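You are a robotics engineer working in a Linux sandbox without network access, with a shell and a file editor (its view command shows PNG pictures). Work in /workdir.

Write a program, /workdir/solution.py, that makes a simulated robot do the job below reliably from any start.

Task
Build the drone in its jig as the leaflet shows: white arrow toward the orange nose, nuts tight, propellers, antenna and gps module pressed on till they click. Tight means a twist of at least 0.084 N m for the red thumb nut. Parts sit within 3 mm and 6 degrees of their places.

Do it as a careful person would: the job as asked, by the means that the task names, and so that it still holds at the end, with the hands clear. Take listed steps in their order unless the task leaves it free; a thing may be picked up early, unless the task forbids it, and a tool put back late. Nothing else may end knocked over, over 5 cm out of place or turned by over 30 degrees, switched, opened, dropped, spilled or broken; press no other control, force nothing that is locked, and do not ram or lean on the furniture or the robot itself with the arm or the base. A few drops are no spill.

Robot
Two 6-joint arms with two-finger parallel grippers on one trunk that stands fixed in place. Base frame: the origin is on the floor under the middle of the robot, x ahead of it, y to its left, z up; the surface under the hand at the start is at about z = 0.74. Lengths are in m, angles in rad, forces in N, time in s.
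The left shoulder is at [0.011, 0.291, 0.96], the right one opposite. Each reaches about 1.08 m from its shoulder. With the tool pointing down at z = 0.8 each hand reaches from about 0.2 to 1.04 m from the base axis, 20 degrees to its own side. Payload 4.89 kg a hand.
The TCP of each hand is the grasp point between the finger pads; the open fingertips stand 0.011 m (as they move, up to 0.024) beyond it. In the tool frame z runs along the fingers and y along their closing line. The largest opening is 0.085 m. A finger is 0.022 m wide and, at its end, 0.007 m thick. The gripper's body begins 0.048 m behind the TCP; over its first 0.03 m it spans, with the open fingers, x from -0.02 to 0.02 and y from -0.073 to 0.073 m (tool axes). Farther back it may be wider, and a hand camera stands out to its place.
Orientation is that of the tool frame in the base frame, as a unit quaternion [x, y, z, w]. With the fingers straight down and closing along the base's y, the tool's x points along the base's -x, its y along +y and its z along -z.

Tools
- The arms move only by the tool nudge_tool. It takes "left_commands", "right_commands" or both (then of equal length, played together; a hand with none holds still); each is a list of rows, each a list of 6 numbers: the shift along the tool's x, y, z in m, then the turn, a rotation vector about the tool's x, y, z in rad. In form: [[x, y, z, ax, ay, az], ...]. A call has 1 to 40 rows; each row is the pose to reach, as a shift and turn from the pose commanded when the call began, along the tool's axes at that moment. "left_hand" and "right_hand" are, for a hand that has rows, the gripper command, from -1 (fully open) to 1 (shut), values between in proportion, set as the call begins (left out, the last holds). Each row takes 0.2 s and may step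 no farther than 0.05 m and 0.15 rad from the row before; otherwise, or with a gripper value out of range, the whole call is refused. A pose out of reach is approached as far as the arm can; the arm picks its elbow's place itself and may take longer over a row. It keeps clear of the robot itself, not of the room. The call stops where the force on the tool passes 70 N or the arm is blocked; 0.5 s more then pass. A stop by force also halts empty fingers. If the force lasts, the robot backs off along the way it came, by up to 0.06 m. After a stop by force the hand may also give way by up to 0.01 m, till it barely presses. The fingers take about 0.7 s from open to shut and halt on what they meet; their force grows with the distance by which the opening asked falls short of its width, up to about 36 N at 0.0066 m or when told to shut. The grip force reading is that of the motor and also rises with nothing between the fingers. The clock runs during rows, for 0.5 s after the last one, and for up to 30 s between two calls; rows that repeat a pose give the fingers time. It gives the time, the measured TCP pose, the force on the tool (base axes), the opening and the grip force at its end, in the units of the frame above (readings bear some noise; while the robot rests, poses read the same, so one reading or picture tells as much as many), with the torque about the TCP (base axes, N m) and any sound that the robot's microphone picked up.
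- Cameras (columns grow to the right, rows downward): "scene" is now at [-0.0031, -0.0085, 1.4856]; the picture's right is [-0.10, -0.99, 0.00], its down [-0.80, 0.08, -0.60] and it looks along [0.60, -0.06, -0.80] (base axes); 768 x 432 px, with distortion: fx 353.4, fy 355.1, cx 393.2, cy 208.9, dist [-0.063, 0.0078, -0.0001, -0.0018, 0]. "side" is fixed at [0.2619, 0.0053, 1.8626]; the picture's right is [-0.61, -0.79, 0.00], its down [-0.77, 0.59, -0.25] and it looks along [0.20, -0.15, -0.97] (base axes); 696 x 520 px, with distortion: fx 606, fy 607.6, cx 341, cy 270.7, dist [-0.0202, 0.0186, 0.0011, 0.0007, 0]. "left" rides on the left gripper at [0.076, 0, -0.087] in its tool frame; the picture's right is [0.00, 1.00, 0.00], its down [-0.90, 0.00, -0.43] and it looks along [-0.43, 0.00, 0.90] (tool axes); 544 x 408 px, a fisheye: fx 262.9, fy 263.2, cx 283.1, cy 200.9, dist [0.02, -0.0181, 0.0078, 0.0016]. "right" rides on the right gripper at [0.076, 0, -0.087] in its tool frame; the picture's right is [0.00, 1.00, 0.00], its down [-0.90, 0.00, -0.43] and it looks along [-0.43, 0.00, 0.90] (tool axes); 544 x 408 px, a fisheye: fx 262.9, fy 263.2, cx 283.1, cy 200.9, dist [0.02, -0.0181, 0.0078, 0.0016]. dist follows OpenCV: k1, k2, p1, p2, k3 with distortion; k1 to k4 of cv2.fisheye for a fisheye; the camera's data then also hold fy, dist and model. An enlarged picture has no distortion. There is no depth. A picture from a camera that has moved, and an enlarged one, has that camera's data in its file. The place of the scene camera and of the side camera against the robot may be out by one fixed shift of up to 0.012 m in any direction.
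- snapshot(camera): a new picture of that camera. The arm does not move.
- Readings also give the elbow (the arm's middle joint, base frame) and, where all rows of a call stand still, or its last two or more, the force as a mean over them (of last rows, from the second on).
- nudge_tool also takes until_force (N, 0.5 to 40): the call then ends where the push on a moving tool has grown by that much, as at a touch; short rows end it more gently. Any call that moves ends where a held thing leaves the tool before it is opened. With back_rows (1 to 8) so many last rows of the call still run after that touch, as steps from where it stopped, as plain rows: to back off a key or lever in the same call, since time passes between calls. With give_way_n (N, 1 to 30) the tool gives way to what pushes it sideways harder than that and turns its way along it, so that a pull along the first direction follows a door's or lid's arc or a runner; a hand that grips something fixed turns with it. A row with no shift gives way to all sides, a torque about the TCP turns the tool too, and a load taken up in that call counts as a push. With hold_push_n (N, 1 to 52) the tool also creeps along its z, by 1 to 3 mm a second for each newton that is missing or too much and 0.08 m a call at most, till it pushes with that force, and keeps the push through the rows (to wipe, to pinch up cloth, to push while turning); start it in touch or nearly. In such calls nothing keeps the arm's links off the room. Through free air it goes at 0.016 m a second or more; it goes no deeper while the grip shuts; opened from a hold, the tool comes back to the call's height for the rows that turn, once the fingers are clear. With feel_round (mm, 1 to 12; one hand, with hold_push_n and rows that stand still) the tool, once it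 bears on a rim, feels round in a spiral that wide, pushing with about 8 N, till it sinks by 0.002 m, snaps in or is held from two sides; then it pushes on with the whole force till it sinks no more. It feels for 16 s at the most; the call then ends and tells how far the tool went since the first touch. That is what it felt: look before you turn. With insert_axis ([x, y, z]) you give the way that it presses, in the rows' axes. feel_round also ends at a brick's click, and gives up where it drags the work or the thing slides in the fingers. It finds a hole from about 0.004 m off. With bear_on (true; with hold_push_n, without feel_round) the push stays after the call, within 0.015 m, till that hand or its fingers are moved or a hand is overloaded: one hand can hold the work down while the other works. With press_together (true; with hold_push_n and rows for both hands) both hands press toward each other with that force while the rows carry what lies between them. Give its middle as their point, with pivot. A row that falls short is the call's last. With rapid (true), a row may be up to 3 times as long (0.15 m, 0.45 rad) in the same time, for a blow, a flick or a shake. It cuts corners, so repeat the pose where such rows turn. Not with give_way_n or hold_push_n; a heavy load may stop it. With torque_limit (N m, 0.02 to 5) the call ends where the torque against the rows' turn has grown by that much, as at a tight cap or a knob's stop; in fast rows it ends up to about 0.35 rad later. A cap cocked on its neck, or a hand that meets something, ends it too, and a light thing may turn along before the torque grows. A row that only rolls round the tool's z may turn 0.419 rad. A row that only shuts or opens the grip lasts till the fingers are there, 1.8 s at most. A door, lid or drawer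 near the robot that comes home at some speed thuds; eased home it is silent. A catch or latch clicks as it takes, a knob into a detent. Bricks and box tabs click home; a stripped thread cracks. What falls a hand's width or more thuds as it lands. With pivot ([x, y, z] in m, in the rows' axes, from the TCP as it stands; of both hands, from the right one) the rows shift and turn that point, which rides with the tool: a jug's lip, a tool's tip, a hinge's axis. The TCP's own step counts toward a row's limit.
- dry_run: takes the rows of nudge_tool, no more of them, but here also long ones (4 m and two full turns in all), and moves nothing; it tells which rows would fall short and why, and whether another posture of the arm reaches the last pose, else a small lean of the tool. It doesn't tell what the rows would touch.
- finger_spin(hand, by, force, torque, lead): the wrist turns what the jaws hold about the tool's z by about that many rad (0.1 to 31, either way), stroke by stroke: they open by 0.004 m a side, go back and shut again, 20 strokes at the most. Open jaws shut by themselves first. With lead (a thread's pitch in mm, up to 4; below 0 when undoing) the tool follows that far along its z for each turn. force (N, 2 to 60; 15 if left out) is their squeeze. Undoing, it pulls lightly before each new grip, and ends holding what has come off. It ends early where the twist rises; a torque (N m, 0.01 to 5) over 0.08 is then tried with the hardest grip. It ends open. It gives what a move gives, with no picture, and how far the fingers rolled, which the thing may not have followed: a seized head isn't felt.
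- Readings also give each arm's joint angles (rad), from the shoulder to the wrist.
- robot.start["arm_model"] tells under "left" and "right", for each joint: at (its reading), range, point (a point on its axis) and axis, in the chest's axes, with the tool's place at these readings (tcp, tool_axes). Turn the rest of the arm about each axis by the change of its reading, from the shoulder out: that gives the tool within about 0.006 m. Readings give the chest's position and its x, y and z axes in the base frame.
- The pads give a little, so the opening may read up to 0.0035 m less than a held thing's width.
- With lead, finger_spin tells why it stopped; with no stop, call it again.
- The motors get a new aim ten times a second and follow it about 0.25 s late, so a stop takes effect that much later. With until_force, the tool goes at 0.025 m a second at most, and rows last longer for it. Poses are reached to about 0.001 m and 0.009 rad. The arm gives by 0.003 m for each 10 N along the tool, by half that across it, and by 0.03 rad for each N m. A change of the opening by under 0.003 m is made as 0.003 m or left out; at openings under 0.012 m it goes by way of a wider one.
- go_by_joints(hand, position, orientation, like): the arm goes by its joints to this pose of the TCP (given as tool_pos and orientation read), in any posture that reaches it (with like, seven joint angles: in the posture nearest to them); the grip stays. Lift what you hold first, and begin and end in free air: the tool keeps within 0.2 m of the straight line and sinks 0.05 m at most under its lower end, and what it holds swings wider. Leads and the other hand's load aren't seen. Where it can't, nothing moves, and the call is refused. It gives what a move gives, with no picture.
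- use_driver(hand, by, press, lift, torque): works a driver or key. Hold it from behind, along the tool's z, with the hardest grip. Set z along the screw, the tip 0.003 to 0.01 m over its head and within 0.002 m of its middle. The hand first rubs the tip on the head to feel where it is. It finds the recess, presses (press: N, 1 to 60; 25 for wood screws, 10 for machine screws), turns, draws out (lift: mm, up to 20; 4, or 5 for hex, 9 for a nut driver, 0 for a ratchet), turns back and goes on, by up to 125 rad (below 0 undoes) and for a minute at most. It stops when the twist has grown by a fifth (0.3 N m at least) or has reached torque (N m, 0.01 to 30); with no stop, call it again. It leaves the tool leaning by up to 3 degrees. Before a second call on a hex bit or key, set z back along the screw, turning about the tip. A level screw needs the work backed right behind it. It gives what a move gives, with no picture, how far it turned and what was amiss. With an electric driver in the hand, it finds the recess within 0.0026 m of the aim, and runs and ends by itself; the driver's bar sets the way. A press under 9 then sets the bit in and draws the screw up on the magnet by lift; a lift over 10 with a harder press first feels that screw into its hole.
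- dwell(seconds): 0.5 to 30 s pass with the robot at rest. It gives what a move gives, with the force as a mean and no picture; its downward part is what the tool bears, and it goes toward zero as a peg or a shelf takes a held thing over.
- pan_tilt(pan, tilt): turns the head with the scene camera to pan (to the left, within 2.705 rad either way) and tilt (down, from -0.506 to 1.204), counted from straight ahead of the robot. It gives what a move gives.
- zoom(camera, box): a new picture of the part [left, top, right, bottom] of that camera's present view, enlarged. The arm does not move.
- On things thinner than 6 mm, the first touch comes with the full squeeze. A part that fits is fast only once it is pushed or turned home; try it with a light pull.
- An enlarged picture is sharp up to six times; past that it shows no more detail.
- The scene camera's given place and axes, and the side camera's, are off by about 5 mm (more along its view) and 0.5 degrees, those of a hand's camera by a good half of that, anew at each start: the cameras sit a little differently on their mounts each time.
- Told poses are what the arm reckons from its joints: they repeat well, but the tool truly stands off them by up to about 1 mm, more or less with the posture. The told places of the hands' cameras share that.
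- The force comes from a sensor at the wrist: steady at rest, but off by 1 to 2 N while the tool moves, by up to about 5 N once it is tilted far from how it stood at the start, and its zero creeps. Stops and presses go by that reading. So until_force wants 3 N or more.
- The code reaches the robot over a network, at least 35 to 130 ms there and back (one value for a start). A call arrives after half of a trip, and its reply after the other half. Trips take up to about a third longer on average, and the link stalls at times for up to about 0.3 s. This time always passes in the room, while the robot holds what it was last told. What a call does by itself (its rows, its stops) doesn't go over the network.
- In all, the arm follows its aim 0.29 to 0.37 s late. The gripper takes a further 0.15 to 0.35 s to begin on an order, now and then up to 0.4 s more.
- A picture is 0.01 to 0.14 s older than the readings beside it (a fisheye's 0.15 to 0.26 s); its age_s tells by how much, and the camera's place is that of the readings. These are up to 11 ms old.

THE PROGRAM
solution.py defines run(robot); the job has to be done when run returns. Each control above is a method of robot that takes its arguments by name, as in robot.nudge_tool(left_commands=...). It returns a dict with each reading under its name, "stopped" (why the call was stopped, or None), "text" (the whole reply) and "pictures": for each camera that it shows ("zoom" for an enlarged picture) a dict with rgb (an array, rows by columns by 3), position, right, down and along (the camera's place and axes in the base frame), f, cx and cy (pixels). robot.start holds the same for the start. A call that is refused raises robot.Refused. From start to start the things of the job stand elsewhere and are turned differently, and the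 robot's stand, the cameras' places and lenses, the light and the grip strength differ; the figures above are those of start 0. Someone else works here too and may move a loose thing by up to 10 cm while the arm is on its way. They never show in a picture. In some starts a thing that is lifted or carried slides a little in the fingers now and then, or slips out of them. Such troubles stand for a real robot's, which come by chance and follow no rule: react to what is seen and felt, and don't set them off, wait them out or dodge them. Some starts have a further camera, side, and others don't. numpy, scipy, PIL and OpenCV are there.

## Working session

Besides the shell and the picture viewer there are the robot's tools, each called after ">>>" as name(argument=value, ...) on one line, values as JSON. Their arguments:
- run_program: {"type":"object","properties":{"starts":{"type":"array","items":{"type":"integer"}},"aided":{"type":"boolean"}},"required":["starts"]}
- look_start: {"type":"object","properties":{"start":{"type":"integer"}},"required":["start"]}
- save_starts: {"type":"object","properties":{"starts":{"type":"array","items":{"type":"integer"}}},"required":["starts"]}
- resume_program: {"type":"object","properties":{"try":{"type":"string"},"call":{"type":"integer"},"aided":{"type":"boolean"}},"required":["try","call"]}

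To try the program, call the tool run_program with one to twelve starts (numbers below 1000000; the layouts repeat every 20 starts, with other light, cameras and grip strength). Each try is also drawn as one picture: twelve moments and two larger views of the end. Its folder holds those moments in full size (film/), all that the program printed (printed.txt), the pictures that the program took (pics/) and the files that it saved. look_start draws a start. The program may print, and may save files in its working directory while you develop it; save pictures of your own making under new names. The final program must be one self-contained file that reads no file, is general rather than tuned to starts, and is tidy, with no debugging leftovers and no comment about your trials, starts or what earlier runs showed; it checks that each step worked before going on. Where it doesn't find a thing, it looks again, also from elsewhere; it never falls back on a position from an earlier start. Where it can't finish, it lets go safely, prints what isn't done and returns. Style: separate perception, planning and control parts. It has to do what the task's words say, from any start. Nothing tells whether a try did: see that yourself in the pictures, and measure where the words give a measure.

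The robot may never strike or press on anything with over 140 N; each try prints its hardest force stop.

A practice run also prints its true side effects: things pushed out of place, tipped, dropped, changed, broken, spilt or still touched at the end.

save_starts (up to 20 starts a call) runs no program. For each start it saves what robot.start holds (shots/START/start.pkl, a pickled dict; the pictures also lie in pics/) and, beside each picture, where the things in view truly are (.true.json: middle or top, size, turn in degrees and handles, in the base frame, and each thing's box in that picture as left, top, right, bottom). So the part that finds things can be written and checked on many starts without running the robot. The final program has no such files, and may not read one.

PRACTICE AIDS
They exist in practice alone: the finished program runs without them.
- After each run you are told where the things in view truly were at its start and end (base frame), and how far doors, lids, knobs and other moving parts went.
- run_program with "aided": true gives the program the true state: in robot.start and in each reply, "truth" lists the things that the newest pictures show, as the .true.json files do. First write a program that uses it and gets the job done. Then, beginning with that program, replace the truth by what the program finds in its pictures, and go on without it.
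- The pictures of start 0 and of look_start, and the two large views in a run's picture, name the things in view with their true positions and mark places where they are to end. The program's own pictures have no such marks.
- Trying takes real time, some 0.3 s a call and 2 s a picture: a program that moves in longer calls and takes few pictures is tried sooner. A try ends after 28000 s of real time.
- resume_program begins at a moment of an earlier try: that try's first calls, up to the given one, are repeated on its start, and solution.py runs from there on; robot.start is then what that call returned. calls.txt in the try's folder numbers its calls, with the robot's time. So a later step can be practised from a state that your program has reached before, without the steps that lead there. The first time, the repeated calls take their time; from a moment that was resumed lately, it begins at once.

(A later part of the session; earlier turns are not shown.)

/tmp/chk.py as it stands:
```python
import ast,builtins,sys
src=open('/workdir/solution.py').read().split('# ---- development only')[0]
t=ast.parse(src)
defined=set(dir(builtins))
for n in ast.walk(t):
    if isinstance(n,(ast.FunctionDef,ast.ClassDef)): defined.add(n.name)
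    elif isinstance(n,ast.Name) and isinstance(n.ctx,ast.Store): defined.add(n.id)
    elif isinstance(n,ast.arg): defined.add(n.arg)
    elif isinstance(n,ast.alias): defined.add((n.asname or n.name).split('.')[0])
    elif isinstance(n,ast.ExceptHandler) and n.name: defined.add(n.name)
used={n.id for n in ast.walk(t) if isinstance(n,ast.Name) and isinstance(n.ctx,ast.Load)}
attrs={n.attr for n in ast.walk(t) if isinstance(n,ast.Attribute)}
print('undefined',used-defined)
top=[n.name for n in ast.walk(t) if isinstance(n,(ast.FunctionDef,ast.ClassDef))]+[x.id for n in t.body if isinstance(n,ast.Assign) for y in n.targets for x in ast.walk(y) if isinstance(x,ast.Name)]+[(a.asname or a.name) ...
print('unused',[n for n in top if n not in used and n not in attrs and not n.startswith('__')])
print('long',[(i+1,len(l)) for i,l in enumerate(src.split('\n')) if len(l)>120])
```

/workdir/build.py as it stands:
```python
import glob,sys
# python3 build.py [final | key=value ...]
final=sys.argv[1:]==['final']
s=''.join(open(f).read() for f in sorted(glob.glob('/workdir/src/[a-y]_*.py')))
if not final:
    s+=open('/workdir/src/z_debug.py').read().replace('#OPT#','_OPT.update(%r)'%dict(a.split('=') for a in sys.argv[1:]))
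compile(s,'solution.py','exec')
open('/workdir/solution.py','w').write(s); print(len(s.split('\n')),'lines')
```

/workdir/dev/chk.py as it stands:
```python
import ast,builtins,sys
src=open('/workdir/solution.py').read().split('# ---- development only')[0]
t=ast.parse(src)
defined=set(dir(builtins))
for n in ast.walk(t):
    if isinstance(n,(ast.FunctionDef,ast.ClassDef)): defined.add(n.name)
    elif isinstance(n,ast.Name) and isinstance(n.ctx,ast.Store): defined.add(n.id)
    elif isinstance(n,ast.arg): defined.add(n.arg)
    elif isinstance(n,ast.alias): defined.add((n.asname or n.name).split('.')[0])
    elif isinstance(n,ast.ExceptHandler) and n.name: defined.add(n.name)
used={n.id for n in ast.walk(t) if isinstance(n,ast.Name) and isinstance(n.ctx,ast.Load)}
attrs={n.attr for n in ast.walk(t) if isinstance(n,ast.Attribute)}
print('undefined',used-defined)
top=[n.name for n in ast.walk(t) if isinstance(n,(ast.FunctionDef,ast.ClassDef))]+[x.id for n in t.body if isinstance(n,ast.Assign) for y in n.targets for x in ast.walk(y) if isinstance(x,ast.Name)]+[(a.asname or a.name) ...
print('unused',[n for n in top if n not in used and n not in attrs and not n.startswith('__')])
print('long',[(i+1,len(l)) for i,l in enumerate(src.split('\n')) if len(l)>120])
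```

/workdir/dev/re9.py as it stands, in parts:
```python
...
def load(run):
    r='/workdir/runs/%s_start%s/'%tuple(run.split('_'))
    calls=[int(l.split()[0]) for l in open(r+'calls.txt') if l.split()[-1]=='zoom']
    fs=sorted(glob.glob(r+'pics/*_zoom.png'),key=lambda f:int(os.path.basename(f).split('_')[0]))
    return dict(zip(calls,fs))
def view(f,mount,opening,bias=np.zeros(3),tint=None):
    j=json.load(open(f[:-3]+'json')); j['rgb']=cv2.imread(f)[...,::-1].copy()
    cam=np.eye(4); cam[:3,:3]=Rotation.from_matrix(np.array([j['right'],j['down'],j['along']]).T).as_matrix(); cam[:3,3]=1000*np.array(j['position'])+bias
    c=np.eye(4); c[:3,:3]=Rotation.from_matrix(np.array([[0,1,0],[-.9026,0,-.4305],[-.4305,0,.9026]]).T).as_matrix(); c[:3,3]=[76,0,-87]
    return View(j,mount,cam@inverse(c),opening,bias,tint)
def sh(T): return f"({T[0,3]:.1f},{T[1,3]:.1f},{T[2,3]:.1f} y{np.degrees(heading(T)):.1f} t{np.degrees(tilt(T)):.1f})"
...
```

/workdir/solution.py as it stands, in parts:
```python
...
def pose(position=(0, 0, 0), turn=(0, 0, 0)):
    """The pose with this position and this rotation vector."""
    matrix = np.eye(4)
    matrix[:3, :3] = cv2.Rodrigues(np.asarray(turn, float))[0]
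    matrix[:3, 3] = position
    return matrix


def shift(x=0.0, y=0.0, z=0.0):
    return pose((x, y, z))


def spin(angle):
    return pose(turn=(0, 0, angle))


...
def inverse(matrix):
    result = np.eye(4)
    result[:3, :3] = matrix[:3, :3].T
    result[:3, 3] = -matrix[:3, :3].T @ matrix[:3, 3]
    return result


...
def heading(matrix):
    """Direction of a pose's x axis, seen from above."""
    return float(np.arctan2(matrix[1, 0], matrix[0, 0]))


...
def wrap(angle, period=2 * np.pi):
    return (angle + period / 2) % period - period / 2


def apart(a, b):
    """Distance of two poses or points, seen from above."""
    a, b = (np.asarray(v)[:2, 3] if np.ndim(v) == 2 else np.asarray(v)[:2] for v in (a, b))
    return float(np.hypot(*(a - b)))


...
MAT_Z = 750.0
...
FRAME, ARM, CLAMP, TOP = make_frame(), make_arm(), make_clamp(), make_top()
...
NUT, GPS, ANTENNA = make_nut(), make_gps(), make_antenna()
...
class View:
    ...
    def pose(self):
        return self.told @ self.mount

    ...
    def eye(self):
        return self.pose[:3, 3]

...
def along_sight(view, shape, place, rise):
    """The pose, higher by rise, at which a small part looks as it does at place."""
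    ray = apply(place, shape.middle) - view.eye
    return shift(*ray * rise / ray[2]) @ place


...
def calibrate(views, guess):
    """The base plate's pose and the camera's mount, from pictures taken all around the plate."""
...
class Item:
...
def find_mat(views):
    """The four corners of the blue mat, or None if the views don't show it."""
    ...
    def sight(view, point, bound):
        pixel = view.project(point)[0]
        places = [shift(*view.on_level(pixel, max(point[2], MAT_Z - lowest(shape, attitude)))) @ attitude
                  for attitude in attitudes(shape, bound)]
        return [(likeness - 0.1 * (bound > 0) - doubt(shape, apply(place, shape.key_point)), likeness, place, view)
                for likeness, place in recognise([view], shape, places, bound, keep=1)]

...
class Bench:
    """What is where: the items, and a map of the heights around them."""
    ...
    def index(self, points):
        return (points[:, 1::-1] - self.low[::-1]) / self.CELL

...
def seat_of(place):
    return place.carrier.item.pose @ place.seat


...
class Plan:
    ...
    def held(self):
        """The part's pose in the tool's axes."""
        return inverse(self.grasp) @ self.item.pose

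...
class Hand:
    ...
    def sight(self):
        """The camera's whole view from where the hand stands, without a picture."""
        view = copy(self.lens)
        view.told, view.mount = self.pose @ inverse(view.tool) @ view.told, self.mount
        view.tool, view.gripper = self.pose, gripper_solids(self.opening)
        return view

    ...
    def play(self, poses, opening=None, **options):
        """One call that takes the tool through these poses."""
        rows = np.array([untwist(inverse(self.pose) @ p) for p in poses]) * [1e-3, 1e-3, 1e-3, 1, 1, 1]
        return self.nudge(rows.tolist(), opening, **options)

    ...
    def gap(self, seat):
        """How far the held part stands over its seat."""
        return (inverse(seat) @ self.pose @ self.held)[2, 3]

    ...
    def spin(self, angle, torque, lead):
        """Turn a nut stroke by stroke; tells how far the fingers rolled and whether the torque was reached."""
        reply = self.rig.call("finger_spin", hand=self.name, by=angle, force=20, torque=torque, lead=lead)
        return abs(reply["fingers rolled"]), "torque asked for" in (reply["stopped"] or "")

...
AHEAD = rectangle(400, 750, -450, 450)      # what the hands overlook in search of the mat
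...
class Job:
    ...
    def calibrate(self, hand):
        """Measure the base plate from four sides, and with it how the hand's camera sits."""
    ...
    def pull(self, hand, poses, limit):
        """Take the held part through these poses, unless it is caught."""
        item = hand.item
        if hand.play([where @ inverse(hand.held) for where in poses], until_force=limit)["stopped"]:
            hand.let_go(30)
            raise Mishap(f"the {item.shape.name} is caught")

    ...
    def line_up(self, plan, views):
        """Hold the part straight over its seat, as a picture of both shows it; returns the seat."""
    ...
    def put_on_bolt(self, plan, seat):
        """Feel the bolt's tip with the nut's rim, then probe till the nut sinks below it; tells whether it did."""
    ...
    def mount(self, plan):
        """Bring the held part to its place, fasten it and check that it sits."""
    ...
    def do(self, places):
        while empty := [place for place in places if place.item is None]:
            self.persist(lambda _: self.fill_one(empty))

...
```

```bash
cd /workdir; cp solution.py old/solution_v037_final.py; cat > dev/h109.py <<'EOF'
import sys,glob,pickle,subprocess
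sys.argv=['x']
exec(open('/workdir/dev/re9.py').read().split("if __name__")[0])
P=load('034_109'); ns=list(P)
out={}
for name,grp in (('right',ns[4:8]),('left',ns[8:12])):
    vs=[view(P[n],np.eye(4),85) for n in grp]
    fits=[calibrate(vs,shift(796,29.6,750)@spin(a)) for a in (0,np.pi/2,np.pi,-np.pi/2)]
    for f in fits: print(name,sh(f.pose),round(f.support,2))
    f=max(fits,key=lambda f:f.support); out[name]=(f.pose,f.mount)
pickle.dump(out,open('/workdir/dev/cal109.pkl','wb'))
EOF
timeout 300 python3 dev/h109.py; python3 - <<'EOF'
import json,glob
for f in glob.glob('/workdir/shots/109/pics/*scene*.true.json'):
    j=json.load(open(f))
    for t in (j if isinstance(j,list) else j.get('things',[])):
        if any(k in t['name'] for k in ('jig','nose','base')): print(t)
EOF
```

```text
right (796.1,29.6,750.0 y-0.0 t0.0) 0.71
right (796.1,29.6,750.0 y90.0 t0.0) 0.71
right (796.1,29.7,750.0 y-180.0 t0.0) 0.77
right (796.1,29.6,750.0 y-90.0 t0.0) 0.71
left (796.0,29.7,750.6 y-0.2 t0.0) 0.75
left (796.0,29.7,750.6 y89.8 t0.0) 0.75
left (796.0,29.7,750.6 y179.9 t0.1) 0.8
left (796.0,29.7,750.6 y-90.2 t0.0) 0.75
```

```bash
cd /workdir; cat > dev/harness109.py <<'EOF'

# ---- harness ----
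import pickle as _pk
def run(robot):
    cv2.setNumThreads(1)
    now = dict(robot.start); robot.start.update(_pk.load(open('/workdir/shots/109/start.pkl', 'rb')))
    job = Job(robot); job.rig.readings.update(now)
    cal = _pk.load(open('/workdir/dev/cal109.pkl', 'rb'))
    jig = shift(*cal['right'][0][:2, 3], MAT_Z) @ spin(heading(cal['right'][0]))
    for h in job.hands:
        h.mount = cal[h.name][1]; h.bias = (jig - cal[h.name][0])[:3, 3]
    job.hands[0].parked = True
    mat = find_mat([h.lens for h in job.hands]); job.bench = Bench(AHEAD if mat is None else mat); job.bench.clutter[:] = False
    job.base.item = Item(FRAME, jig, True); job.bench.items = [job.base.item]
    for places in job.steps[:6]:
        for p in places:
            p.item = Item(p.shape, seat_of(p), True); job.bench.items.append(p.item)
    nuts = job.steps[6]
    p = min(nuts, key=lambda p: apart(seat_of(p), (763, 63))); p.item = Item(NUT, seat_of(p), True); job.bench.items.append(p.item)
    hand = job.hands[1]
    place = min(nuts, key=lambda p: apart(seat_of(p), hand.pose))
    item = Item(NUT, np.eye(4)); job.bench.items.append(item)
    grip = min((g for g in NUT.grips if g.mounts), key=lambda g: abs(wrap(heading(seat_of(place) @ g.tool) - heading(hand.pose))))
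    turn = spin(heading(hand.pose) - heading(seat_of(place) @ grip.tool))
    plan = Plan(hand, item, grip, 0, 0, place, turn)
    hand.item, hand.held = item, plan.held
    def truth():
        t = [t for t in job.rig.readings.get('truth', []) if 'nut' in t['name'] and apart(1000 * np.array(t['centre']), seat_of(place)) < 15]
        return [(x['centre'], x['tilt']) for x in t]
    tb = Job.touch_bolt
    gaps = []
    def touch(self, plan, seat, offset):
        g = tb(self, plan, seat, offset); gaps.append(round(g, 1)); return g
    Job.touch_bolt = touch
    hand.play([shift(z=8) @ hand.pose] * 3)
    for k, (dx, dy, dz) in enumerate([(0, 0, 0), (0, 0, 0), (1.2, 0, 0), (-1.2, 0, 0), (0, 1.2, 0), (0, -1.2, 0), (0, 0, 3), (0, 0, -3), (2, 0, 0), (-2, 0, 0)]):
        if dz: hand.held = inverse(hand.pose) @ along_sight(hand.sight(), NUT, hand.pose @ hand.held, dz)
        seat = job.line_up(plan, [])
        before = hand.held[:3, 3].round(1)
        wrong = shift(*hand.pose[:3, :2] @ (dx, dy)) @ seat
        gaps.clear(); t0 = job.rig.readings['clock']
        ok = job.put_on_bolt(plan, wrong)
        print(k, (dx, dy, dz), ok, gaps, 'held', before, hand.held[:3, 3].round(1), 'seat', seat[:2, 3].round(1), truth(), round(job.rig.readings['clock'] - t0))
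        rises = np.linspace(0, plan.place.depth + 5 - hand.gap(seat), 8)[1:]
        job.pull(hand, [shift(*seat[:3, 2] * rise) @ hand.pose @ hand.held for rise in rises], 6)
    job.mount(plan)
    print('mounted', truth())
EOF
cat old/solution_v037_final.py dev/harness109.py > solution.py; python3 -c "compile(open('/workdir/solution.py').read(),'s','exec')"
```

```text
(no output)
```

>>> resume_program(try="034_start109", call=307, aided=true)

```text
start 109: the program crashed; ended at 524 s after 16 calls; force stops 0; side effects: none; picture: runs/038_start109/film.png
truly, at the start (base frame, m): motor arm middle [0.638, 0.211, 0.766], turned -86.0 degrees; motor arm middle [0.756, 0.235, 0.771], turned 106.0 degrees; motor arm middle [0.82, 0.238, 0.771], turned 90.0 degrees; motor arm middle [0.915, 0.189, 0.766], turned 54.0 degrees; silver clamp plate middle [0.91, -0.15, 0.76], turned -90.0 degrees; blue speed controller middle [0.722, -0.143, 0.754], turned -162.0 degrees; green flight controller middle [0.733, -0.205, 0.754], turned -90.0 degrees; orange camera pod middle [0.813, -0.131, 0.762], turned -1.0 degrees; teal tail mount middle [0.793, -0.209, 0.762], turned 91.0 degrees; top plate middle [0.91, -0.252, 0.762], turned -90.0 degrees; red thumb nut middle [0.684, 0.035, 0.755], turned -41.0 degrees; red thumb nut middle [0.641, -0.269, 0.755], turned 161.0 degrees; red thumb nut middle [0.797, 0.093, 0.755], turned 85.0 degrees; red thumb nut middle [0.692, -0.211, 0.755], turned 75.0 degrees; white gps module middle [0.715, -0.27, 0.757], turned -114.0 degrees; push-in antenna middle [0.67, -0.342, 0.784], turned -90.0 degrees
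truly, at the end (base frame, m): motor arm middle [0.748, -0.016, 0.771], turned -136.0 degrees; motor arm middle [0.748, 0.076, 0.771], turned 136.0 degrees; motor arm middle [0.841, 0.076, 0.771], turned 46.0 degrees; motor arm middle [0.841, -0.016, 0.771], turned -45.0 degrees; silver clamp plate middle [0.794, 0.03, 0.769], turned 0.0 degrees; blue speed controller middle [0.799, 0.029, 0.775], turned -90.0 degrees; green flight controller middle [0.794, 0.029, 0.784], turned -90.0 degrees; orange camera pod middle [0.748, 0.03, 0.782], turned -90.0 degrees; teal tail mount middle [0.838, 0.03, 0.782], turned -90.0 degrees; top plate middle [0.795, 0.029, 0.798], turned -90.0 degrees; red thumb nut middle [0.763, 0.062, 0.802], turned -87.0 degrees; red thumb nut middle [0.762, -0.002, 0.807], turned -173.0 degrees; red thumb nut middle [0.797, 0.093, 0.755], turned 85.0 degrees; red thumb nut middle [0.676, -0.3, 0.755], turned 85.0 degrees; white gps module middle [0.715, -0.27, 0.757], turned -114.0 degrees; push-in antenna middle [0.67, -0.342, 0.784], turned -90.0 degrees
0 (0, 0, 0) True [np.float64(5.4), np.float64(7.7), np.float64(3.9)] held [-2.7 -0.5 26.1] [-0.4 -0.4 23.1] seat [764.   -2.1] [([0.762, -0.002, 0.807], 0)] 12
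Traceback (most recent call last):
  File "solution.py", line 2322, in run
    job.pull(hand, [shift(*seat[:3, 2] * rise) @ hand.pose @ hand.held for rise in rises], 6)
    ~~~~~~~~^^^^^^^^^^^^^^^^^^^^^^^^^^^^^^^^^^^^^^^^^^^^^^^^^^^^^^^^^^^^^^^^^^^^^^^^^^^^^^^^^
  File "solution.py", line 2000, in pull
    raise Mishap(f"the {item.shape.name} is caught")
<run_path>.Mishap: the thumb nut is caught
```

```bash
cd /workdir; python3 - <<'EOF'
s=open('dev/harness109.py').read()
i=s.index("    for k, (dx, dy, dz)")
s=s[:i]+'''    pob = Job.put_on_bolt
    def put(self, plan, seat):
        gaps.clear(); t0 = self.rig.readings['clock']; before = plan.hand.held[:3, 3].round(1)
        ok = pob(self, plan, seat)
        print(ok, [float(g) for g in gaps], 'depth', plan.place.depth, 'held', before, plan.hand.held[:3, 3].round(1), 'seat', seat[:2, 3].round(1), round(self.rig.readings['clock'] - t0))
        return ok
    Job.put_on_bolt = put
    job.mount(plan)
    print('mounted', truth())
    job.bench.items += [Item(NUT, shift(797, 93, MAT_Z)), Item(NUT, shift(676, -300, MAT_Z))]
    job.do(nuts)
    print('done')
'''
open('dev/harness109.py','w').write(s)
EOF
cat old/solution_v037_final.py dev/harness109.py > solution.py; python3 -c "compile(open('/workdir/solution.py').read(),'s','exec')"
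```

```text
(no output)
```

>>> resume_program(try="034_start109", call=307, aided=true)

```text
start 109: the program ran to its end; ended at 901 s after 121 calls; force stops 0; side effects: none; picture: runs/039_start109/film.png
truly, at the start (base frame, m): motor arm middle [0.638, 0.211, 0.766], turned -86.0 degrees; motor arm middle [0.756, 0.235, 0.771], turned 106.0 degrees; motor arm middle [0.82, 0.238, 0.771], turned 90.0 degrees; motor arm middle [0.915, 0.189, 0.766], turned 54.0 degrees; silver clamp plate middle [0.91, -0.15, 0.76], turned -90.0 degrees; blue speed controller middle [0.722, -0.143, 0.754], turned -162.0 degrees; green flight controller middle [0.733, -0.205, 0.754], turned -90.0 degrees; orange camera pod middle [0.813, -0.131, 0.762], turned -1.0 degrees; teal tail mount middle [0.793, -0.209, 0.762], turned 91.0 degrees; top plate middle [0.91, -0.252, 0.762], turned -90.0 degrees; red thumb nut middle [0.684, 0.035, 0.755], turned -41.0 degrees; red thumb nut middle [0.641, -0.269, 0.755], turned 161.0 degrees; red thumb nut middle [0.797, 0.093, 0.755], turned 85.0 degrees; red thumb nut middle [0.692, -0.211, 0.755], turned 75.0 degrees; white gps module middle [0.715, -0.27, 0.757], turned -114.0 degrees; push-in antenna middle [0.67, -0.342, 0.784], turned -90.0 degrees
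truly, at the end (base frame, m): motor arm middle [0.748, -0.016, 0.771], turned -136.0 degrees; motor arm middle [0.749, 0.076, 0.771], turned 136.0 degrees; motor arm middle [0.841, 0.077, 0.771], turned 47.0 degrees; motor arm middle [0.842, -0.017, 0.771], turned -45.0 degrees; silver clamp plate middle [0.795, 0.03, 0.769], turned -1.0 degrees; blue speed controller middle [0.799, 0.029, 0.775], turned -91.0 degrees; green flight controller middle [0.795, 0.03, 0.784], turned -91.0 degrees; orange camera pod middle [0.748, 0.03, 0.782], turned -91.0 degrees; teal tail mount middle [0.838, 0.029, 0.782], turned -91.0 degrees; top plate middle [0.796, 0.03, 0.798], turned -91.0 degrees; red thumb nut middle [0.764, 0.063, 0.802], turned -87.0 degrees; red thumb nut middle [0.763, -0.001, 0.802], turned 70.0 degrees; red thumb nut middle [0.828, 0.061, 0.802], turned 6.0 degrees; red thumb nut middle [0.827, -0.003, 0.802], turned 89.0 degrees; white gps module middle [0.715, -0.27, 0.757], turned -114.0 degrees; push-in antenna middle [0.67, -0.345, 0.784], turned -89.0 degrees
True [5.4, 3.9] depth 8.399999999999999 held [-2.7 -0.5 26.1] [-0.4 -0.4 23.1] seat [764.1  -2.1] 8
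mounted [([0.762, -0.001, 0.802], 0)]
Trying again: the fingers met something on their way to the thumb nut.
True [8.6, 3.8] depth 8.399999999999999 held [-0.9  0.1 27.1] [-1.1  0.1 27.4] seat [827.9  -3.2] 8
True [8.5, 4.0] depth 8.399999999999999 held [-0.5  0.5 27.2] [-0.6  0.5 27.3] seat [829.6  60.5] 7
done
```

```bash
cd /workdir; python3 build.py final; cmp solution.py old/solution_v037_final.py && echo same; python3 dev/chk.py; grep -c "harness\|pickle\|open(" solution.py
```

```text
2278 lines
same
undefined set()
unused []
long []
0
```

>>> run_program(starts=[116,117,118,119,120,121,122,123,124,125,126,127], aided=false)

```text
start 116: the program ran to its end; ended at 1067 s after 536 calls; force stops 0; side effects: none; picture: runs/040_start116/film.png
truly, at the start (base frame, m): motor arm middle [0.503, 0.0, 0.766], turned -71.0 degrees; motor arm middle [0.491, 0.109, 0.766], turned 28.0 degrees; motor arm middle [0.515, 0.217, 0.766], turned 167.0 degrees; motor arm middle [0.692, 0.124, 0.771], turned -60.0 degrees; silver clamp plate middle [0.71, -0.2, 0.76], turned -90.0 degrees; blue speed controller middle [0.537, -0.182, 0.754], turned -90.0 degrees; green flight controller middle [0.533, -0.255, 0.754], turned -90.0 degrees; orange camera pod middle [0.602, -0.198, 0.762], turned -99.0 degrees; teal tail mount middle [0.614, -0.3, 0.762], turned -90.0 degrees; top plate middle [0.71, -0.302, 0.762], turned -90.0 degrees; red thumb nut middle [0.481, -0.286, 0.755], turned -98.0 degrees; red thumb nut middle [0.47, -0.125, 0.755], turned -104.0 degrees; red thumb nut middle [0.55, -0.128, 0.755], turned 144.0 degrees; red thumb nut middle [0.482, -0.207, 0.755], turned -86.0 degrees; white gps module middle [0.533, -0.318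, 0.757], turned -90.0 degrees; push-in antenna middle [0.47, -0.392, 0.784], turned -90.0 degrees
truly, at the end (base frame, m): motor arm middle [0.549, 0.025, 0.771], turned 136.0 degrees; motor arm middle [0.549, -0.066, 0.771], turned -135.0 degrees; motor arm middle [0.641, -0.067, 0.771], turned -46.0 degrees; motor arm middle [0.642, 0.025, 0.771], turned 45.0 degrees; silver clamp plate middle [0.595, -0.021, 0.769], turned -91.0 degrees; blue speed controller middle [0.6, -0.021, 0.775], turned -91.0 degrees; green flight controller middle [0.595, -0.021, 0.784], turned -91.0 degrees; orange camera pod middle [0.549, -0.02, 0.782], turned -90.0 degrees; teal tail mount middle [0.639, -0.021, 0.782], turned -90.0 degrees; top plate middle [0.596, -0.02, 0.798], turned -90.0 degrees; red thumb nut middle [0.628, 0.011, 0.802], turned -148.0 degrees; red thumb nut middle [0.564, 0.012, 0.802], turned -161.0 degrees; red thumb nut middle [0.563, -0.052, 0.802], turned 84.0 degrees; red thumb nut middle [0.627, -0.053, 0.802], turned -147.0 degrees; white gps module middle [0.596, -0.02, 0.804], turned -90.0 degrees; push-in antenna middle [0.646, -0.022, 0.813], turned -61.0 degrees
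Trying again: the right hand fell short.
The drone is built.

start 117: the program ran to its end; ended at 1061 s after 531 calls; force stops 0; side effects: none; picture: runs/040_start117/film.png
truly, at the start (base frame, m): motor arm middle [0.587, -0.011, 0.766], turned 124.0 degrees; motor arm middle [0.645, 0.138, 0.771], turned 90.0 degrees; motor arm middle [0.726, 0.194, 0.766], turned -113.0 degrees; motor arm middle [0.816, 0.023, 0.766], turned -84.0 degrees; silver clamp plate middle [0.81, -0.25, 0.76], turned -90.0 degrees; blue speed controller middle [0.637, -0.232, 0.754], turned -90.0 degrees; green flight controller middle [0.623, -0.297, 0.754], turned 54.0 degrees; orange camera pod middle [0.718, -0.208, 0.762], turned 52.0 degrees; teal tail mount middle [0.7, -0.339, 0.762], turned -98.0 degrees; top plate middle [0.81, -0.352, 0.762], turned -90.0 degrees; red thumb nut middle [0.728, -0.146, 0.755], turned -177.0 degrees; red thumb nut middle [0.548, -0.083, 0.755], turned -175.0 degrees; red thumb nut middle [0.539, -0.151, 0.755], turned 94.0 degrees; red thumb nut middle [0.568, -0.323, 0.755], turned -79.0 degrees; white gps module middle [0.633, -0.368, 0.757], turned -90.0 degrees; push-in antenna middle [0.57, -0.442, 0.784], turned -90.0 degrees
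truly, at the end (base frame, m): motor arm middle [0.65, -0.024, 0.771], turned 134.0 degrees; motor arm middle [0.742, -0.023, 0.771], turned 46.0 degrees; motor arm middle [0.649, -0.117, 0.771], turned -135.0 degrees; motor arm middle [0.742, -0.117, 0.771], turned -44.0 degrees; silver clamp plate middle [0.696, -0.071, 0.769], turned 0.0 degrees; blue speed controller middle [0.699, -0.071, 0.775], turned -90.0 degrees; green flight controller middle [0.695, -0.071, 0.784], turned -90.0 degrees; orange camera pod middle [0.649, -0.07, 0.782], turned -90.0 degrees; teal tail mount middle [0.739, -0.071, 0.782], turned -90.0 degrees; top plate middle [0.696, -0.071, 0.798], turned -90.0 degrees; red thumb nut middle [0.727, -0.103, 0.802], turned 161.0 degrees; red thumb nut middle [0.663, -0.102, 0.802], turned 128.0 degrees; red thumb nut middle [0.664, -0.038, 0.802], turned 48.0 degrees; red thumb nut middle [0.728, -0.039, 0.802], turned -102.0 degrees; white gps module middle [0.696, -0.071, 0.804], turned -90.0 degrees; push-in antenna middle [0.746, -0.071, 0.813], turned -60.0 degrees
Trying again: the fingers met something on their way to the motor arm.
Trying again: the motor arm doesn't lie well in the fingers.
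The drone is built.

start 118: the program ran to its end; ended at 1073 s after 521 calls; force stops 0; side effects: none; picture: runs/040_start118/film.png
truly, at the start (base frame, m): motor arm middle [0.668, 0.121, 0.766], turned 157.0 degrees; motor arm middle [0.579, 0.021, 0.766], turned -62.0 degrees; motor arm middle [0.601, 0.245, 0.771], turned 97.0 degrees; motor arm middle [0.797, 0.102, 0.766], turned -67.0 degrees; silver clamp plate middle [0.81, -0.15, 0.76], turned -90.0 degrees; blue speed controller middle [0.637, -0.132, 0.754], turned -90.0 degrees; green flight controller middle [0.633, -0.205, 0.754], turned -90.0 degrees; orange camera pod middle [0.715, -0.118, 0.762], turned 73.0 degrees; teal tail mount middle [0.714, -0.25, 0.762], turned 109.0 degrees; top plate middle [0.81, -0.252, 0.762], turned -90.0 degrees; red thumb nut middle [0.537, -0.162, 0.755], turned -170.0 degrees; red thumb nut middle [0.649, -0.073, 0.755], turned 100.0 degrees; red thumb nut middle [0.58, -0.2, 0.755], turned 131.0 degrees; red thumb nut middle [0.592, -0.296, 0.755], turned 52.0 degrees; white gps module middle [0.72, -0.427, 0.747], turned 82.0 degrees; push-in antenna middle [0.57, -0.342, 0.784], turned -90.0 degrees
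truly, at the end (base frame, m): motor arm middle [0.649, 0.076, 0.771], turned 135.0 degrees; motor arm middle [0.648, -0.016, 0.771], turned -136.0 degrees; motor arm middle [0.741, -0.017, 0.771], turned -46.0 degrees; motor arm middle [0.743, 0.076, 0.771], turned 45.0 degrees; silver clamp plate middle [0.696, 0.03, 0.769], turned -90.0 degrees; blue speed controller middle [0.7, 0.029, 0.775], turned -90.0 degrees; green flight controller middle [0.695, 0.029, 0.784], turned -90.0 degrees; orange camera pod middle [0.649, 0.03, 0.782], turned -90.0 degrees; teal tail mount middle [0.739, 0.029, 0.782], turned -90.0 degrees; top plate middle [0.696, 0.029, 0.798], turned -90.0 degrees; red thumb nut middle [0.727, -0.002, 0.802], turned 136.0 degrees; red thumb nut middle [0.663, -0.002, 0.802], turned 42.0 degrees; red thumb nut middle [0.664, 0.062, 0.802], turned 107.0 degrees; red thumb nut middle [0.728, 0.062, 0.802], turned -3.0 degrees; white gps module middle [0.696, 0.029, 0.804], turned 179.0 degrees; push-in antenna middle [0.746, 0.029, 0.813], turned -60.0 degrees
The drone is built.

start 119: the program ran to its end; ended at 1199 s after 591 calls; force stops 0; side effects: none; picture: runs/040_start119/film.png
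truly, at the start (base frame, m): motor arm middle [0.545, 0.079, 0.766], turned -1.0 degrees; motor arm middle [0.529, 0.174, 0.771], turned -49.0 degrees; motor arm middle [0.671, 0.135, 0.766], turned 173.0 degrees; motor arm middle [0.79, 0.04, 0.766], turned 99.0 degrees; silver clamp plate middle [0.76, -0.2, 0.76], turned -90.0 degrees; blue speed controller middle [0.571, -0.148, 0.754], turned 0.0 degrees; green flight controller middle [0.844, -0.334, 0.744], turned -107.0 degrees; orange camera pod middle [0.662, -0.138, 0.762], turned 113.0 degrees; teal tail mount middle [0.664, -0.3, 0.762], turned -90.0 degrees; top plate middle [0.76, -0.302, 0.762], turned -90.0 degrees; red thumb nut middle [0.54, -0.271, 0.755], turned -80.0 degrees; red thumb nut middle [0.494, -0.218, 0.755], turned 117.0 degrees; red thumb nut middle [0.505, -0.134, 0.755], turned 170.0 degrees; red thumb nut middle [0.516, -0.178, 0.755], turned 131.0 degrees; white gps module middle [0.596, -0.261, 0.757], turned 118.0 degrees; push-in antenna middle [0.52, -0.392, 0.784], turned -90.0 degrees
truly, at the end (base frame, m): motor arm middle [0.598, 0.026, 0.771], turned 137.0 degrees; motor arm middle [0.692, -0.066, 0.771], turned -45.0 degrees; motor arm middle [0.599, -0.066, 0.771], turned -135.0 degrees; motor arm middle [0.691, 0.028, 0.771], turned 47.0 degrees; silver clamp plate middle [0.645, -0.02, 0.769], turned -90.0 degrees; blue speed controller middle [0.649, -0.02, 0.775], turned -90.0 degrees; green flight controller middle [0.645, -0.02, 0.784], turned -90.0 degrees; orange camera pod middle [0.599, -0.02, 0.782], turned -90.0 degrees; teal tail mount middle [0.688, -0.019, 0.782], turned -90.0 degrees; top plate middle [0.646, -0.02, 0.798], turned -90.0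 degrees; red thumb nut middle [0.677, 0.012, 0.802], turned -95.0 degrees; red thumb nut middle [0.613, 0.012, 0.802], turned 93.0 degrees; red thumb nut middle [0.613, -0.052, 0.802], turned 119.0 degrees; red thumb nut middle [0.677, -0.052, 0.802], turned 79.0 degrees; white gps module middle [0.646, -0.02, 0.804], turned 89.0 degrees; push-in antenna middle [0.696, -0.019, 0.813], turned -60.0 degrees
Trying again: the fingers met something on their way to the motor arm.
Trying again: the fingers missed the motor arm.
The drone is built.

start 120: the program ran to its end; ended at 1003 s after 492 calls; force stops 0; side effects: none; picture: runs/040_start120/film.png
truly, at the start (base frame, m): motor arm middle [0.425, 0.032, 0.762], turned -60.0 degrees; motor arm middle [0.456, -0.144, 0.765], turned -24.0 degrees; motor arm middle [0.512, -0.008, 0.766], turned -71.0 degrees; motor arm middle [0.694, -0.006, 0.766], turned -40.0 degrees; silver clamp plate middle [0.71, -0.3, 0.76], turned -90.0 degrees; blue speed controller middle [0.521, -0.259, 0.754], turned -147.0 degrees; green flight controller middle [0.517, -0.357, 0.754], turned -113.0 degrees; orange camera pod middle [0.618, -0.298, 0.762], turned -90.0 degrees; teal tail mount middle [0.614, -0.4, 0.762], turned -90.0 degrees; top plate middle [0.71, -0.402, 0.762], turned -90.0 degrees; red thumb nut middle [0.608, -0.189, 0.755], turned -62.0 degrees; red thumb nut middle [0.443, -0.323, 0.755], turned -114.0 degrees; red thumb nut middle [0.46, -0.371, 0.755], turned -90.0 degrees; red thumb nut middle [0.578, -0.219, 0.755], turned 23.0 degrees; white gps module middle [0.513, -0.431, 0.757], turned -88.0 degrees; push-in antenna middle [0.47, -0.492, 0.784], turned -90.0 degrees
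truly, at the end (base frame, m): motor arm middle [0.548, -0.167, 0.771], turned -135.0 degrees; motor arm middle [0.642, -0.168, 0.771], turned -45.0 degrees; motor arm middle [0.549, -0.075, 0.771], turned 135.0 degrees; motor arm middle [0.641, -0.074, 0.771], turned 45.0 degrees; silver clamp plate middle [0.595, -0.121, 0.769], turned -90.0 degrees; blue speed controller middle [0.599, -0.122, 0.775], turned -90.0 degrees; green flight controller middle [0.595, -0.122, 0.784], turned -90.0 degrees; orange camera pod middle [0.549, -0.121, 0.782], turned -90.0 degrees; teal tail mount middle [0.638, -0.121, 0.782], turned -90.0 degrees; top plate middle [0.596, -0.121, 0.798], turned -90.0 degrees; red thumb nut middle [0.627, -0.153, 0.802], turned -136.0 degrees; red thumb nut middle [0.563, -0.089, 0.802], turned -132.0 degrees; red thumb nut middle [0.627, -0.089, 0.802], turned -100.0 degrees; red thumb nut middle [0.563, -0.153, 0.802], turned -18.0 degrees; white gps module middle [0.596, -0.121, 0.804], turned -90.0 degrees; push-in antenna middle [0.646, -0.121, 0.813], turned -60.0 degrees
The drone is built.

start 121: the program ran to its end; ended at 1037 s after 514 calls; force stops 0; side effects: none; picture: runs/040_start121/film.png
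truly, at the start (base frame, m): motor arm middle [0.716, 0.011, 0.766], turned -6.0 degrees; motor arm middle [0.745, 0.138, 0.771], turned 90.0 degrees; motor arm middle [0.8, 0.188, 0.766], turned -89.0 degrees; motor arm middle [0.915, 0.169, 0.766], turned 156.0 degrees; silver clamp plate middle [0.91, -0.25, 0.76], turned -90.0 degrees; blue speed controller middle [0.712, -0.208, 0.754], turned 145.0 degrees; green flight controller middle [0.733, -0.305, 0.754], turned -90.0 degrees; orange camera pod middle [0.818, -0.248, 0.762], turned -90.0 degrees; teal tail mount middle [0.814, -0.35, 0.762], turned -90.0 degrees; top plate middle [0.91, -0.352, 0.762], turned -90.0 degrees; red thumb nut middle [0.794, -0.131, 0.755], turned 156.0 degrees; red thumb nut middle [0.692, -0.362, 0.755], turned 140.0 degrees; red thumb nut middle [0.675, -0.33, 0.755], turned 79.0 degrees; red thumb nut middle [0.645, -0.28, 0.755], turned -64.0 degrees; white gps module middle [0.733, -0.368, 0.757], turned -90.0 degrees; push-in antenna middle [0.67, -0.442, 0.784], turned -90.0 degrees
truly, at the end (base frame, m): motor arm middle [0.75, -0.024, 0.771], turned 135.0 degrees; motor arm middle [0.749, -0.116, 0.771], turned -135.0 degrees; motor arm middle [0.842, -0.024, 0.771], turned 46.0 degrees; motor arm middle [0.842, -0.118, 0.771], turned -45.0 degrees; silver clamp plate middle [0.795, -0.071, 0.769], turned -90.0 degrees; blue speed controller middle [0.799, -0.071, 0.775], turned -90.0 degrees; green flight controller middle [0.796, -0.071, 0.784], turned -90.0 degrees; orange camera pod middle [0.749, -0.07, 0.782], turned -90.0 degrees; teal tail mount middle [0.839, -0.071, 0.782], turned -90.0 degrees; top plate middle [0.796, -0.071, 0.798], turned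 -90.0 degrees; red thumb nut middle [0.827, -0.103, 0.802], turned 163.0 degrees; red thumb nut middle [0.828, -0.039, 0.802], turned 124.0 degrees; red thumb nut middle [0.764, -0.038, 0.802], turned 56.0 degrees; red thumb nut middle [0.763, -0.102, 0.802], turned -112.0 degrees; white gps module middle [0.796, -0.071, 0.804], turned -90.0 degrees; push-in antenna middle [0.846, -0.071, 0.813], turned -61.0 degrees
The drone is built.

start 122: the program ran to its end; ended at 1001 s after 536 calls; force stops 0; side effects: none; picture: runs/040_start122/film.png
truly, at the start (base frame, m): motor arm middle [0.55, 0.212, 0.764], turned 18.0 degrees; motor arm middle [0.573, 0.34, 0.766], turned -133.0 degrees; motor arm middle [0.72, 0.288, 0.771], turned 90.0 degrees; motor arm middle [0.804, 0.286, 0.771], turned 57.0 degrees; silver clamp plate middle [0.81, -0.1, 0.76], turned -90.0 degrees; blue speed controller middle [0.637, -0.082, 0.754], turned -90.0 degrees; green flight controller middle [0.596, -0.153, 0.754], turned -55.0 degrees; orange camera pod middle [0.718, -0.098, 0.762], turned -90.0 degrees; teal tail mount middle [0.715, -0.2, 0.762], turned 16.0 degrees; top plate middle [0.81, -0.202, 0.762], turned -90.0 degrees; red thumb nut middle [0.609, -0.02, 0.755], turned -101.0 degrees; red thumb nut middle [0.558, -0.254, 0.755], turned -34.0 degrees; red thumb nut middle [0.57, 0.015, 0.755], turned -130.0 degrees; red thumb nut middle [0.603, 0.01, 0.755], turned -108.0 degrees; white gps module middle [0.614, -0.24, 0.757], turned -44.0 degrees; push-in antenna middle [0.57, -0.292, 0.784], turned -90.0 degrees
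truly, at the end (base frame, m): motor arm middle [0.649, 0.127, 0.771], turned 135.0 degrees; motor arm middle [0.648, 0.034, 0.771], turned -135.0 degrees; motor arm middle [0.742, 0.126, 0.771], turned 45.0 degrees; motor arm middle [0.742, 0.033, 0.771], turned -45.0 degrees; silver clamp plate middle [0.696, 0.08, 0.769], turned -1.0 degrees; blue speed controller middle [0.7, 0.079, 0.775], turned -91.0 degrees; green flight controller middle [0.696, 0.08, 0.784], turned -91.0 degrees; orange camera pod middle [0.649, 0.08, 0.782], turned -91.0 degrees; teal tail mount middle [0.739, 0.079, 0.782], turned -90.0 degrees; top plate middle [0.696, 0.08, 0.798], turned -91.0 degrees; red thumb nut middle [0.727, 0.047, 0.802], turned -164.0 degrees; red thumb nut middle [0.728, 0.111, 0.802], turned -25.0 degrees; red thumb nut middle [0.663, 0.048, 0.802], turned 178.0 degrees; red thumb nut middle [0.664, 0.112, 0.802], turned -161.0 degrees; white gps module middle [0.696, 0.08, 0.804], turned -90.0 degrees; push-in antenna middle [0.746, 0.079, 0.813], turned -61.0 degrees
Trying again: the thumb nut has moved.
The drone is built.

start 123: the program ran to its end; ended at 1065 s after 515 calls; force stops 0; side effects: none; picture: runs/040_start123/film.png
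truly, at the start (base frame, m): motor arm middle [0.57, 0.138, 0.771], turned 90.0 degrees; motor arm middle [0.591, -0.071, 0.766], turned 82.0 degrees; motor arm middle [0.686, 0.19, 0.766], turned -45.0 degrees; motor arm middle [0.767, 0.026, 0.766], turned -147.0 degrees; silver clamp plate middle [0.81, -0.25, 0.76], turned -90.0 degrees; blue speed controller middle [0.626, -0.225, 0.754], turned -169.0 degrees; green flight controller middle [0.617, -0.321, 0.754], turned -68.0 degrees; orange camera pod middle [0.73, -0.213, 0.762], turned -91.0 degrees; teal tail mount middle [0.715, -0.35, 0.762], turned -90.0 degrees; top plate middle [0.81, -0.352, 0.762], turned -90.0 degrees; red thumb nut middle [0.685, 0.009, 0.755], turned -84.0 degrees; red thumb nut middle [0.542, -0.14, 0.755], turned -120.0 degrees; red thumb nut middle [0.595, -0.158, 0.755], turned 112.0 degrees; red thumb nut middle [0.56, -0.369, 0.755], turned -90.0 degrees; white gps module middle [0.6, -0.389, 0.757], turned -156.0 degrees; push-in antenna middle [0.57, -0.442, 0.784], turned -90.0 degrees
truly, at the end (base frame, m): motor arm middle [0.648, -0.115, 0.771], turned -136.0 degrees; motor arm middle [0.649, -0.024, 0.771], turned 136.0 degrees; motor arm middle [0.741, -0.116, 0.771], turned -45.0 degrees; motor arm middle [0.742, -0.023, 0.771], turned 46.0 degrees; silver clamp plate middle [0.695, -0.07, 0.769], turned -90.0 degrees; blue speed controller middle [0.699, -0.07, 0.775], turned -90.0 degrees; green flight controller middle [0.695, -0.07, 0.784], turned -90.0 degrees; orange camera pod middle [0.648, -0.07, 0.782], turned -90.0 degrees; teal tail mount middle [0.739, -0.07, 0.782], turned -90.0 degrees; top plate middle [0.696, -0.07, 0.798], turned -91.0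 degrees; red thumb nut middle [0.664, -0.038, 0.802], turned -137.0 degrees; red thumb nut middle [0.727, -0.102, 0.802], turned -174.0 degrees; red thumb nut middle [0.663, -0.102, 0.802], turned 85.0 degrees; red thumb nut middle [0.728, -0.038, 0.802], turned -111.0 degrees; white gps module middle [0.696, -0.07, 0.804], turned 179.0 degrees; push-in antenna middle [0.746, -0.07, 0.813], turned -60.0 degrees
The drone is built.

start 124: the program ran to its end; ended at 1080 s after 519 calls; force stops 0; side effects: none; picture: runs/040_start124/film.png
truly, at the start (base frame, m): motor arm middle [0.682, 0.112, 0.771], turned -108.0 degrees; motor arm middle [0.751, 0.118, 0.771], turned -79.0 degrees; motor arm middle [0.82, 0.188, 0.771], turned 90.0 degrees; motor arm middle [0.951, 0.246, 0.76], turned 30.0 degrees; silver clamp plate middle [0.91, -0.2, 0.76], turned -90.0 degrees; blue speed controller middle [0.737, -0.182, 0.754], turned -90.0 degrees; green flight controller middle [0.733, -0.255, 0.754], turned -90.0 degrees; orange camera pod middle [0.818, -0.198, 0.762], turned -90.0 degrees; teal tail mount middle [0.814, -0.3, 0.762], turned -90.0 degrees; top plate middle [0.91, -0.302, 0.762], turned -90.0 degrees; red thumb nut middle [0.675, 0.001, 0.755], turned -142.0 degrees; red thumb nut middle [0.668, -0.308, 0.755], turned -106.0 degrees; red thumb nut middle [0.702, -0.077, 0.755], turned 95.0 degrees; red thumb nut middle [0.692, -0.275, 0.755], turned 20.0 degrees; white gps module middle [0.767, -0.332, 0.757], turned 29.0 degrees; push-in antenna middle [0.67, -0.392, 0.784], turned -90.0 degrees
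truly, at the end (base frame, m): motor arm middle [0.842, 0.026, 0.771], turned 46.0 degrees; motor arm middle [0.749, 0.026, 0.771], turned 135.0 degrees; motor arm middle [0.842, -0.067, 0.771], turned -44.0 degrees; motor arm middle [0.748, -0.067, 0.771], turned -135.0 degrees; silver clamp plate middle [0.795, -0.021, 0.769], turned -90.0 degrees; blue speed controller middle [0.8, -0.021, 0.775], turned -90.0 degrees; green flight controller middle [0.796, -0.021, 0.784], turned -90.0 degrees; orange camera pod middle [0.749, -0.021, 0.782], turned -90.0 degrees; teal tail mount middle [0.839, -0.021, 0.782], turned -90.0 degrees; top plate middle [0.796, -0.02, 0.798], turned -90.0 degrees; red thumb nut middle [0.764, 0.011, 0.802], turned 176.0 degrees; red thumb nut middle [0.828, 0.011, 0.802], turned -138.0 degrees; red thumb nut middle [0.763, -0.053, 0.802], turned 37.0 degrees; red thumb nut middle [0.827, -0.053, 0.802], turned -2.0 degrees; white gps module middle [0.796, -0.02, 0.804], turned 0.0 degrees; push-in antenna middle [0.846, -0.021, 0.813], turned -60.0 degrees
The drone is built.

start 125: the program ran to its end; ended at 1043 s after 505 calls; force stops 0; side effects: none; picture: runs/040_start125/film.png
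truly, at the start (base frame, m): motor arm middle [0.48, 0.263, 0.762], turned 57.0 degrees; motor arm middle [0.645, 0.238, 0.771], turned 55.0 degrees; motor arm middle [0.524, 0.073, 0.766], turned 22.0 degrees; motor arm middle [0.734, 0.125, 0.766], turned -100.0 degrees; silver clamp plate middle [0.76, -0.1, 0.76], turned -90.0 degrees; blue speed controller middle [0.59, -0.051, 0.754], turned -93.0 degrees; green flight controller middle [0.583, -0.155, 0.754], turned -90.0 degrees; orange camera pod middle [0.668, -0.098, 0.762], turned -90.0 degrees; teal tail mount middle [0.664, -0.2, 0.762], turned -90.0 degrees; top plate middle [0.76, -0.202, 0.762], turned -90.0 degrees; red thumb nut middle [0.653, 0.143, 0.755], turned -46.0 degrees; red thumb nut middle [0.559, 0.193, 0.755], turned -76.0 degrees; red thumb nut middle [0.522, -0.199, 0.755], turned -146.0 degrees; red thumb nut middle [0.506, -0.043, 0.755], turned -80.0 degrees; white gps module middle [0.838, -0.249, 0.747], turned 75.0 degrees; push-in antenna middle [0.52, -0.292, 0.784], turned -90.0 degrees
truly, at the end (base frame, m): motor arm middle [0.598, 0.126, 0.771], turned 135.0 degrees; motor arm middle [0.693, 0.034, 0.771], turned -44.0 degrees; motor arm middle [0.6, 0.033, 0.771], turned -134.0 degrees; motor arm middle [0.691, 0.128, 0.771], turned 46.0 degrees; silver clamp plate middle [0.645, 0.08, 0.769], turned 0.0 degrees; blue speed controller middle [0.649, 0.08, 0.775], turned -90.0 degrees; green flight controller middle [0.645, 0.08, 0.784], turned -90.0 degrees; orange camera pod middle [0.599, 0.08, 0.782], turned -90.0 degrees; teal tail mount middle [0.688, 0.081, 0.782], turned -89.0 degrees; top plate middle [0.646, 0.08, 0.798], turned -89.0 degrees; red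 thumb nut middle [0.677, 0.113, 0.802], turned -159.0 degrees; red thumb nut middle [0.613, 0.112, 0.802], turned -131.0 degrees; red thumb nut middle [0.677, 0.049, 0.802], turned -168.0 degrees; red thumb nut middle [0.613, 0.048, 0.802], turned -132.0 degrees; white gps module middle [0.646, 0.08, 0.804], turned 91.0 degrees; push-in antenna middle [0.696, 0.081, 0.813], turned -59.0 degrees
Trying again: the gps module isn't where it was seen.
The drone is built.

start 126: the program ran to its end; ended at 1042 s after 521 calls; force stops 0; side effects: none; picture: runs/040_start126/film.png
truly, at the start (base frame, m): motor arm middle [0.537, 0.089, 0.762], turned -17.0 degrees; motor arm middle [0.551, 0.234, 0.766], turned -59.0 degrees; motor arm middle [0.705, 0.14, 0.771], turned 98.0 degrees; motor arm middle [0.821, 0.214, 0.766], turned 143.0 degrees; silver clamp plate middle [0.81, -0.2, 0.76], turned -90.0 degrees; blue speed controller middle [0.64, -0.134, 0.754], turned 138.0 degrees; green flight controller middle [0.633, -0.255, 0.754], turned -90.0 degrees; orange camera pod middle [0.718, -0.198, 0.762], turned -90.0 degrees; teal tail mount middle [0.714, -0.3, 0.762], turned -90.0 degrees; top plate middle [0.81, -0.302, 0.762], turned -90.0 degrees; red thumb nut middle [0.567, -0.105, 0.755], turned 71.0 degrees; red thumb nut middle [0.638, 0.073, 0.755], turned 131.0 degrees; red thumb nut middle [0.579, -0.041, 0.755], turned 130.0 degrees; red thumb nut middle [0.583, -0.239, 0.755], turned -161.0 degrees; white gps module middle [0.659, -0.306, 0.757], turned -90.0 degrees; push-in antenna middle [0.57, -0.392, 0.784], turned -90.0 degrees
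truly, at the end (base frame, m): motor arm middle [0.742, 0.026, 0.771], turned 45.0 degrees; motor arm middle [0.743, -0.067, 0.771], turned -44.0 degrees; motor arm middle [0.649, -0.067, 0.771], turned -135.0 degrees; motor arm middle [0.649, 0.025, 0.771], turned 135.0 degrees; silver clamp plate middle [0.695, -0.02, 0.769], turned -90.0 degrees; blue speed controller middle [0.7, -0.021, 0.775], turned -90.0 degrees; green flight controller middle [0.695, -0.021, 0.784], turned -90.0 degrees; orange camera pod middle [0.649, -0.021, 0.782], turned -90.0 degrees; teal tail mount middle [0.739, -0.021, 0.782], turned -90.0 degrees; top plate middle [0.696, -0.021, 0.798], turned -90.0 degrees; red thumb nut middle [0.664, 0.011, 0.802], turned 27.0 degrees; red thumb nut middle [0.728, 0.011, 0.802], turned 89.0 degrees; red thumb nut middle [0.664, -0.053, 0.802], turned 82.0 degrees; red thumb nut middle [0.728, -0.053, 0.802], turned 178.0 degrees; white gps module middle [0.696, -0.021, 0.804], turned -90.0 degrees; push-in antenna middle [0.746, -0.021, 0.813], turned -59.0 degrees
The drone is built.

start 127: the program ran to its end; ended at 1104 s after 526 calls; force stops 0; side effects: none; picture: runs/040_start127/film.png
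truly, at the start (base frame, m): motor arm middle [0.621, 0.296, 0.762], turned -63.0 degrees; motor arm middle [0.633, 0.098, 0.762], turned 40.0 degrees; motor arm middle [0.766, 0.244, 0.766], turned 8.0 degrees; motor arm middle [0.922, 0.484, 0.756], turned 177.0 degrees; silver clamp plate middle [0.91, -0.15, 0.76], turned -90.0 degrees; blue speed controller middle [0.737, -0.132, 0.754], turned -90.0 degrees; green flight controller middle [0.728, -0.197, 0.754], turned 127.0 degrees; orange camera pod middle [0.818, -0.148, 0.762], turned -90.0 degrees; teal tail mount middle [0.814, -0.25, 0.762], turned -90.0 degrees; top plate middle [0.91, -0.252, 0.762], turned -90.0 degrees; red thumb nut middle [0.789, -0.042, 0.755], turned -164.0 degrees; red thumb nut middle [0.672, -0.088, 0.755], turned -111.0 degrees; red thumb nut middle [0.653, 0.013, 0.755], turned 56.0 degrees; red thumb nut middle [0.639, -0.297, 0.755], turned 121.0 degrees; white gps module middle [0.733, -0.268, 0.757], turned -90.0 degrees; push-in antenna middle [0.67, -0.342, 0.784], turned -90.0 degrees
truly, at the end (base frame, m): motor arm middle [0.842, 0.076, 0.771], turned 45.0 degrees; motor arm middle [0.748, -0.016, 0.771], turned -136.0 degrees; motor arm middle [0.75, 0.077, 0.771], turned 133.0 degrees; motor arm middle [0.84, -0.018, 0.771], turned -46.0 degrees; silver clamp plate middle [0.795, 0.03, 0.769], turned -1.0 degrees; blue speed controller middle [0.799, 0.029, 0.775], turned -91.0 degrees; green flight controller middle [0.795, 0.029, 0.784], turned -91.0 degrees; orange camera pod middle [0.748, 0.03, 0.782], turned -91.0 degrees; teal tail mount middle [0.838, 0.029, 0.782], turned -91.0 degrees; top plate middle [0.796, 0.029, 0.798], turned -91.0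 degrees; red thumb nut middle [0.827, -0.003, 0.802], turned -161.0 degrees; red thumb nut middle [0.764, 0.062, 0.802], turned -150.0 degrees; red thumb nut middle [0.763, -0.002, 0.802], turned -4.0 degrees; red thumb nut middle [0.828, 0.061, 0.802], turned 93.0 degrees; white gps module middle [0.796, 0.029, 0.804], turned -91.0 degrees; push-in antenna middle [0.846, 0.028, 0.813], turned -61.0 degrees
The drone is built.
```

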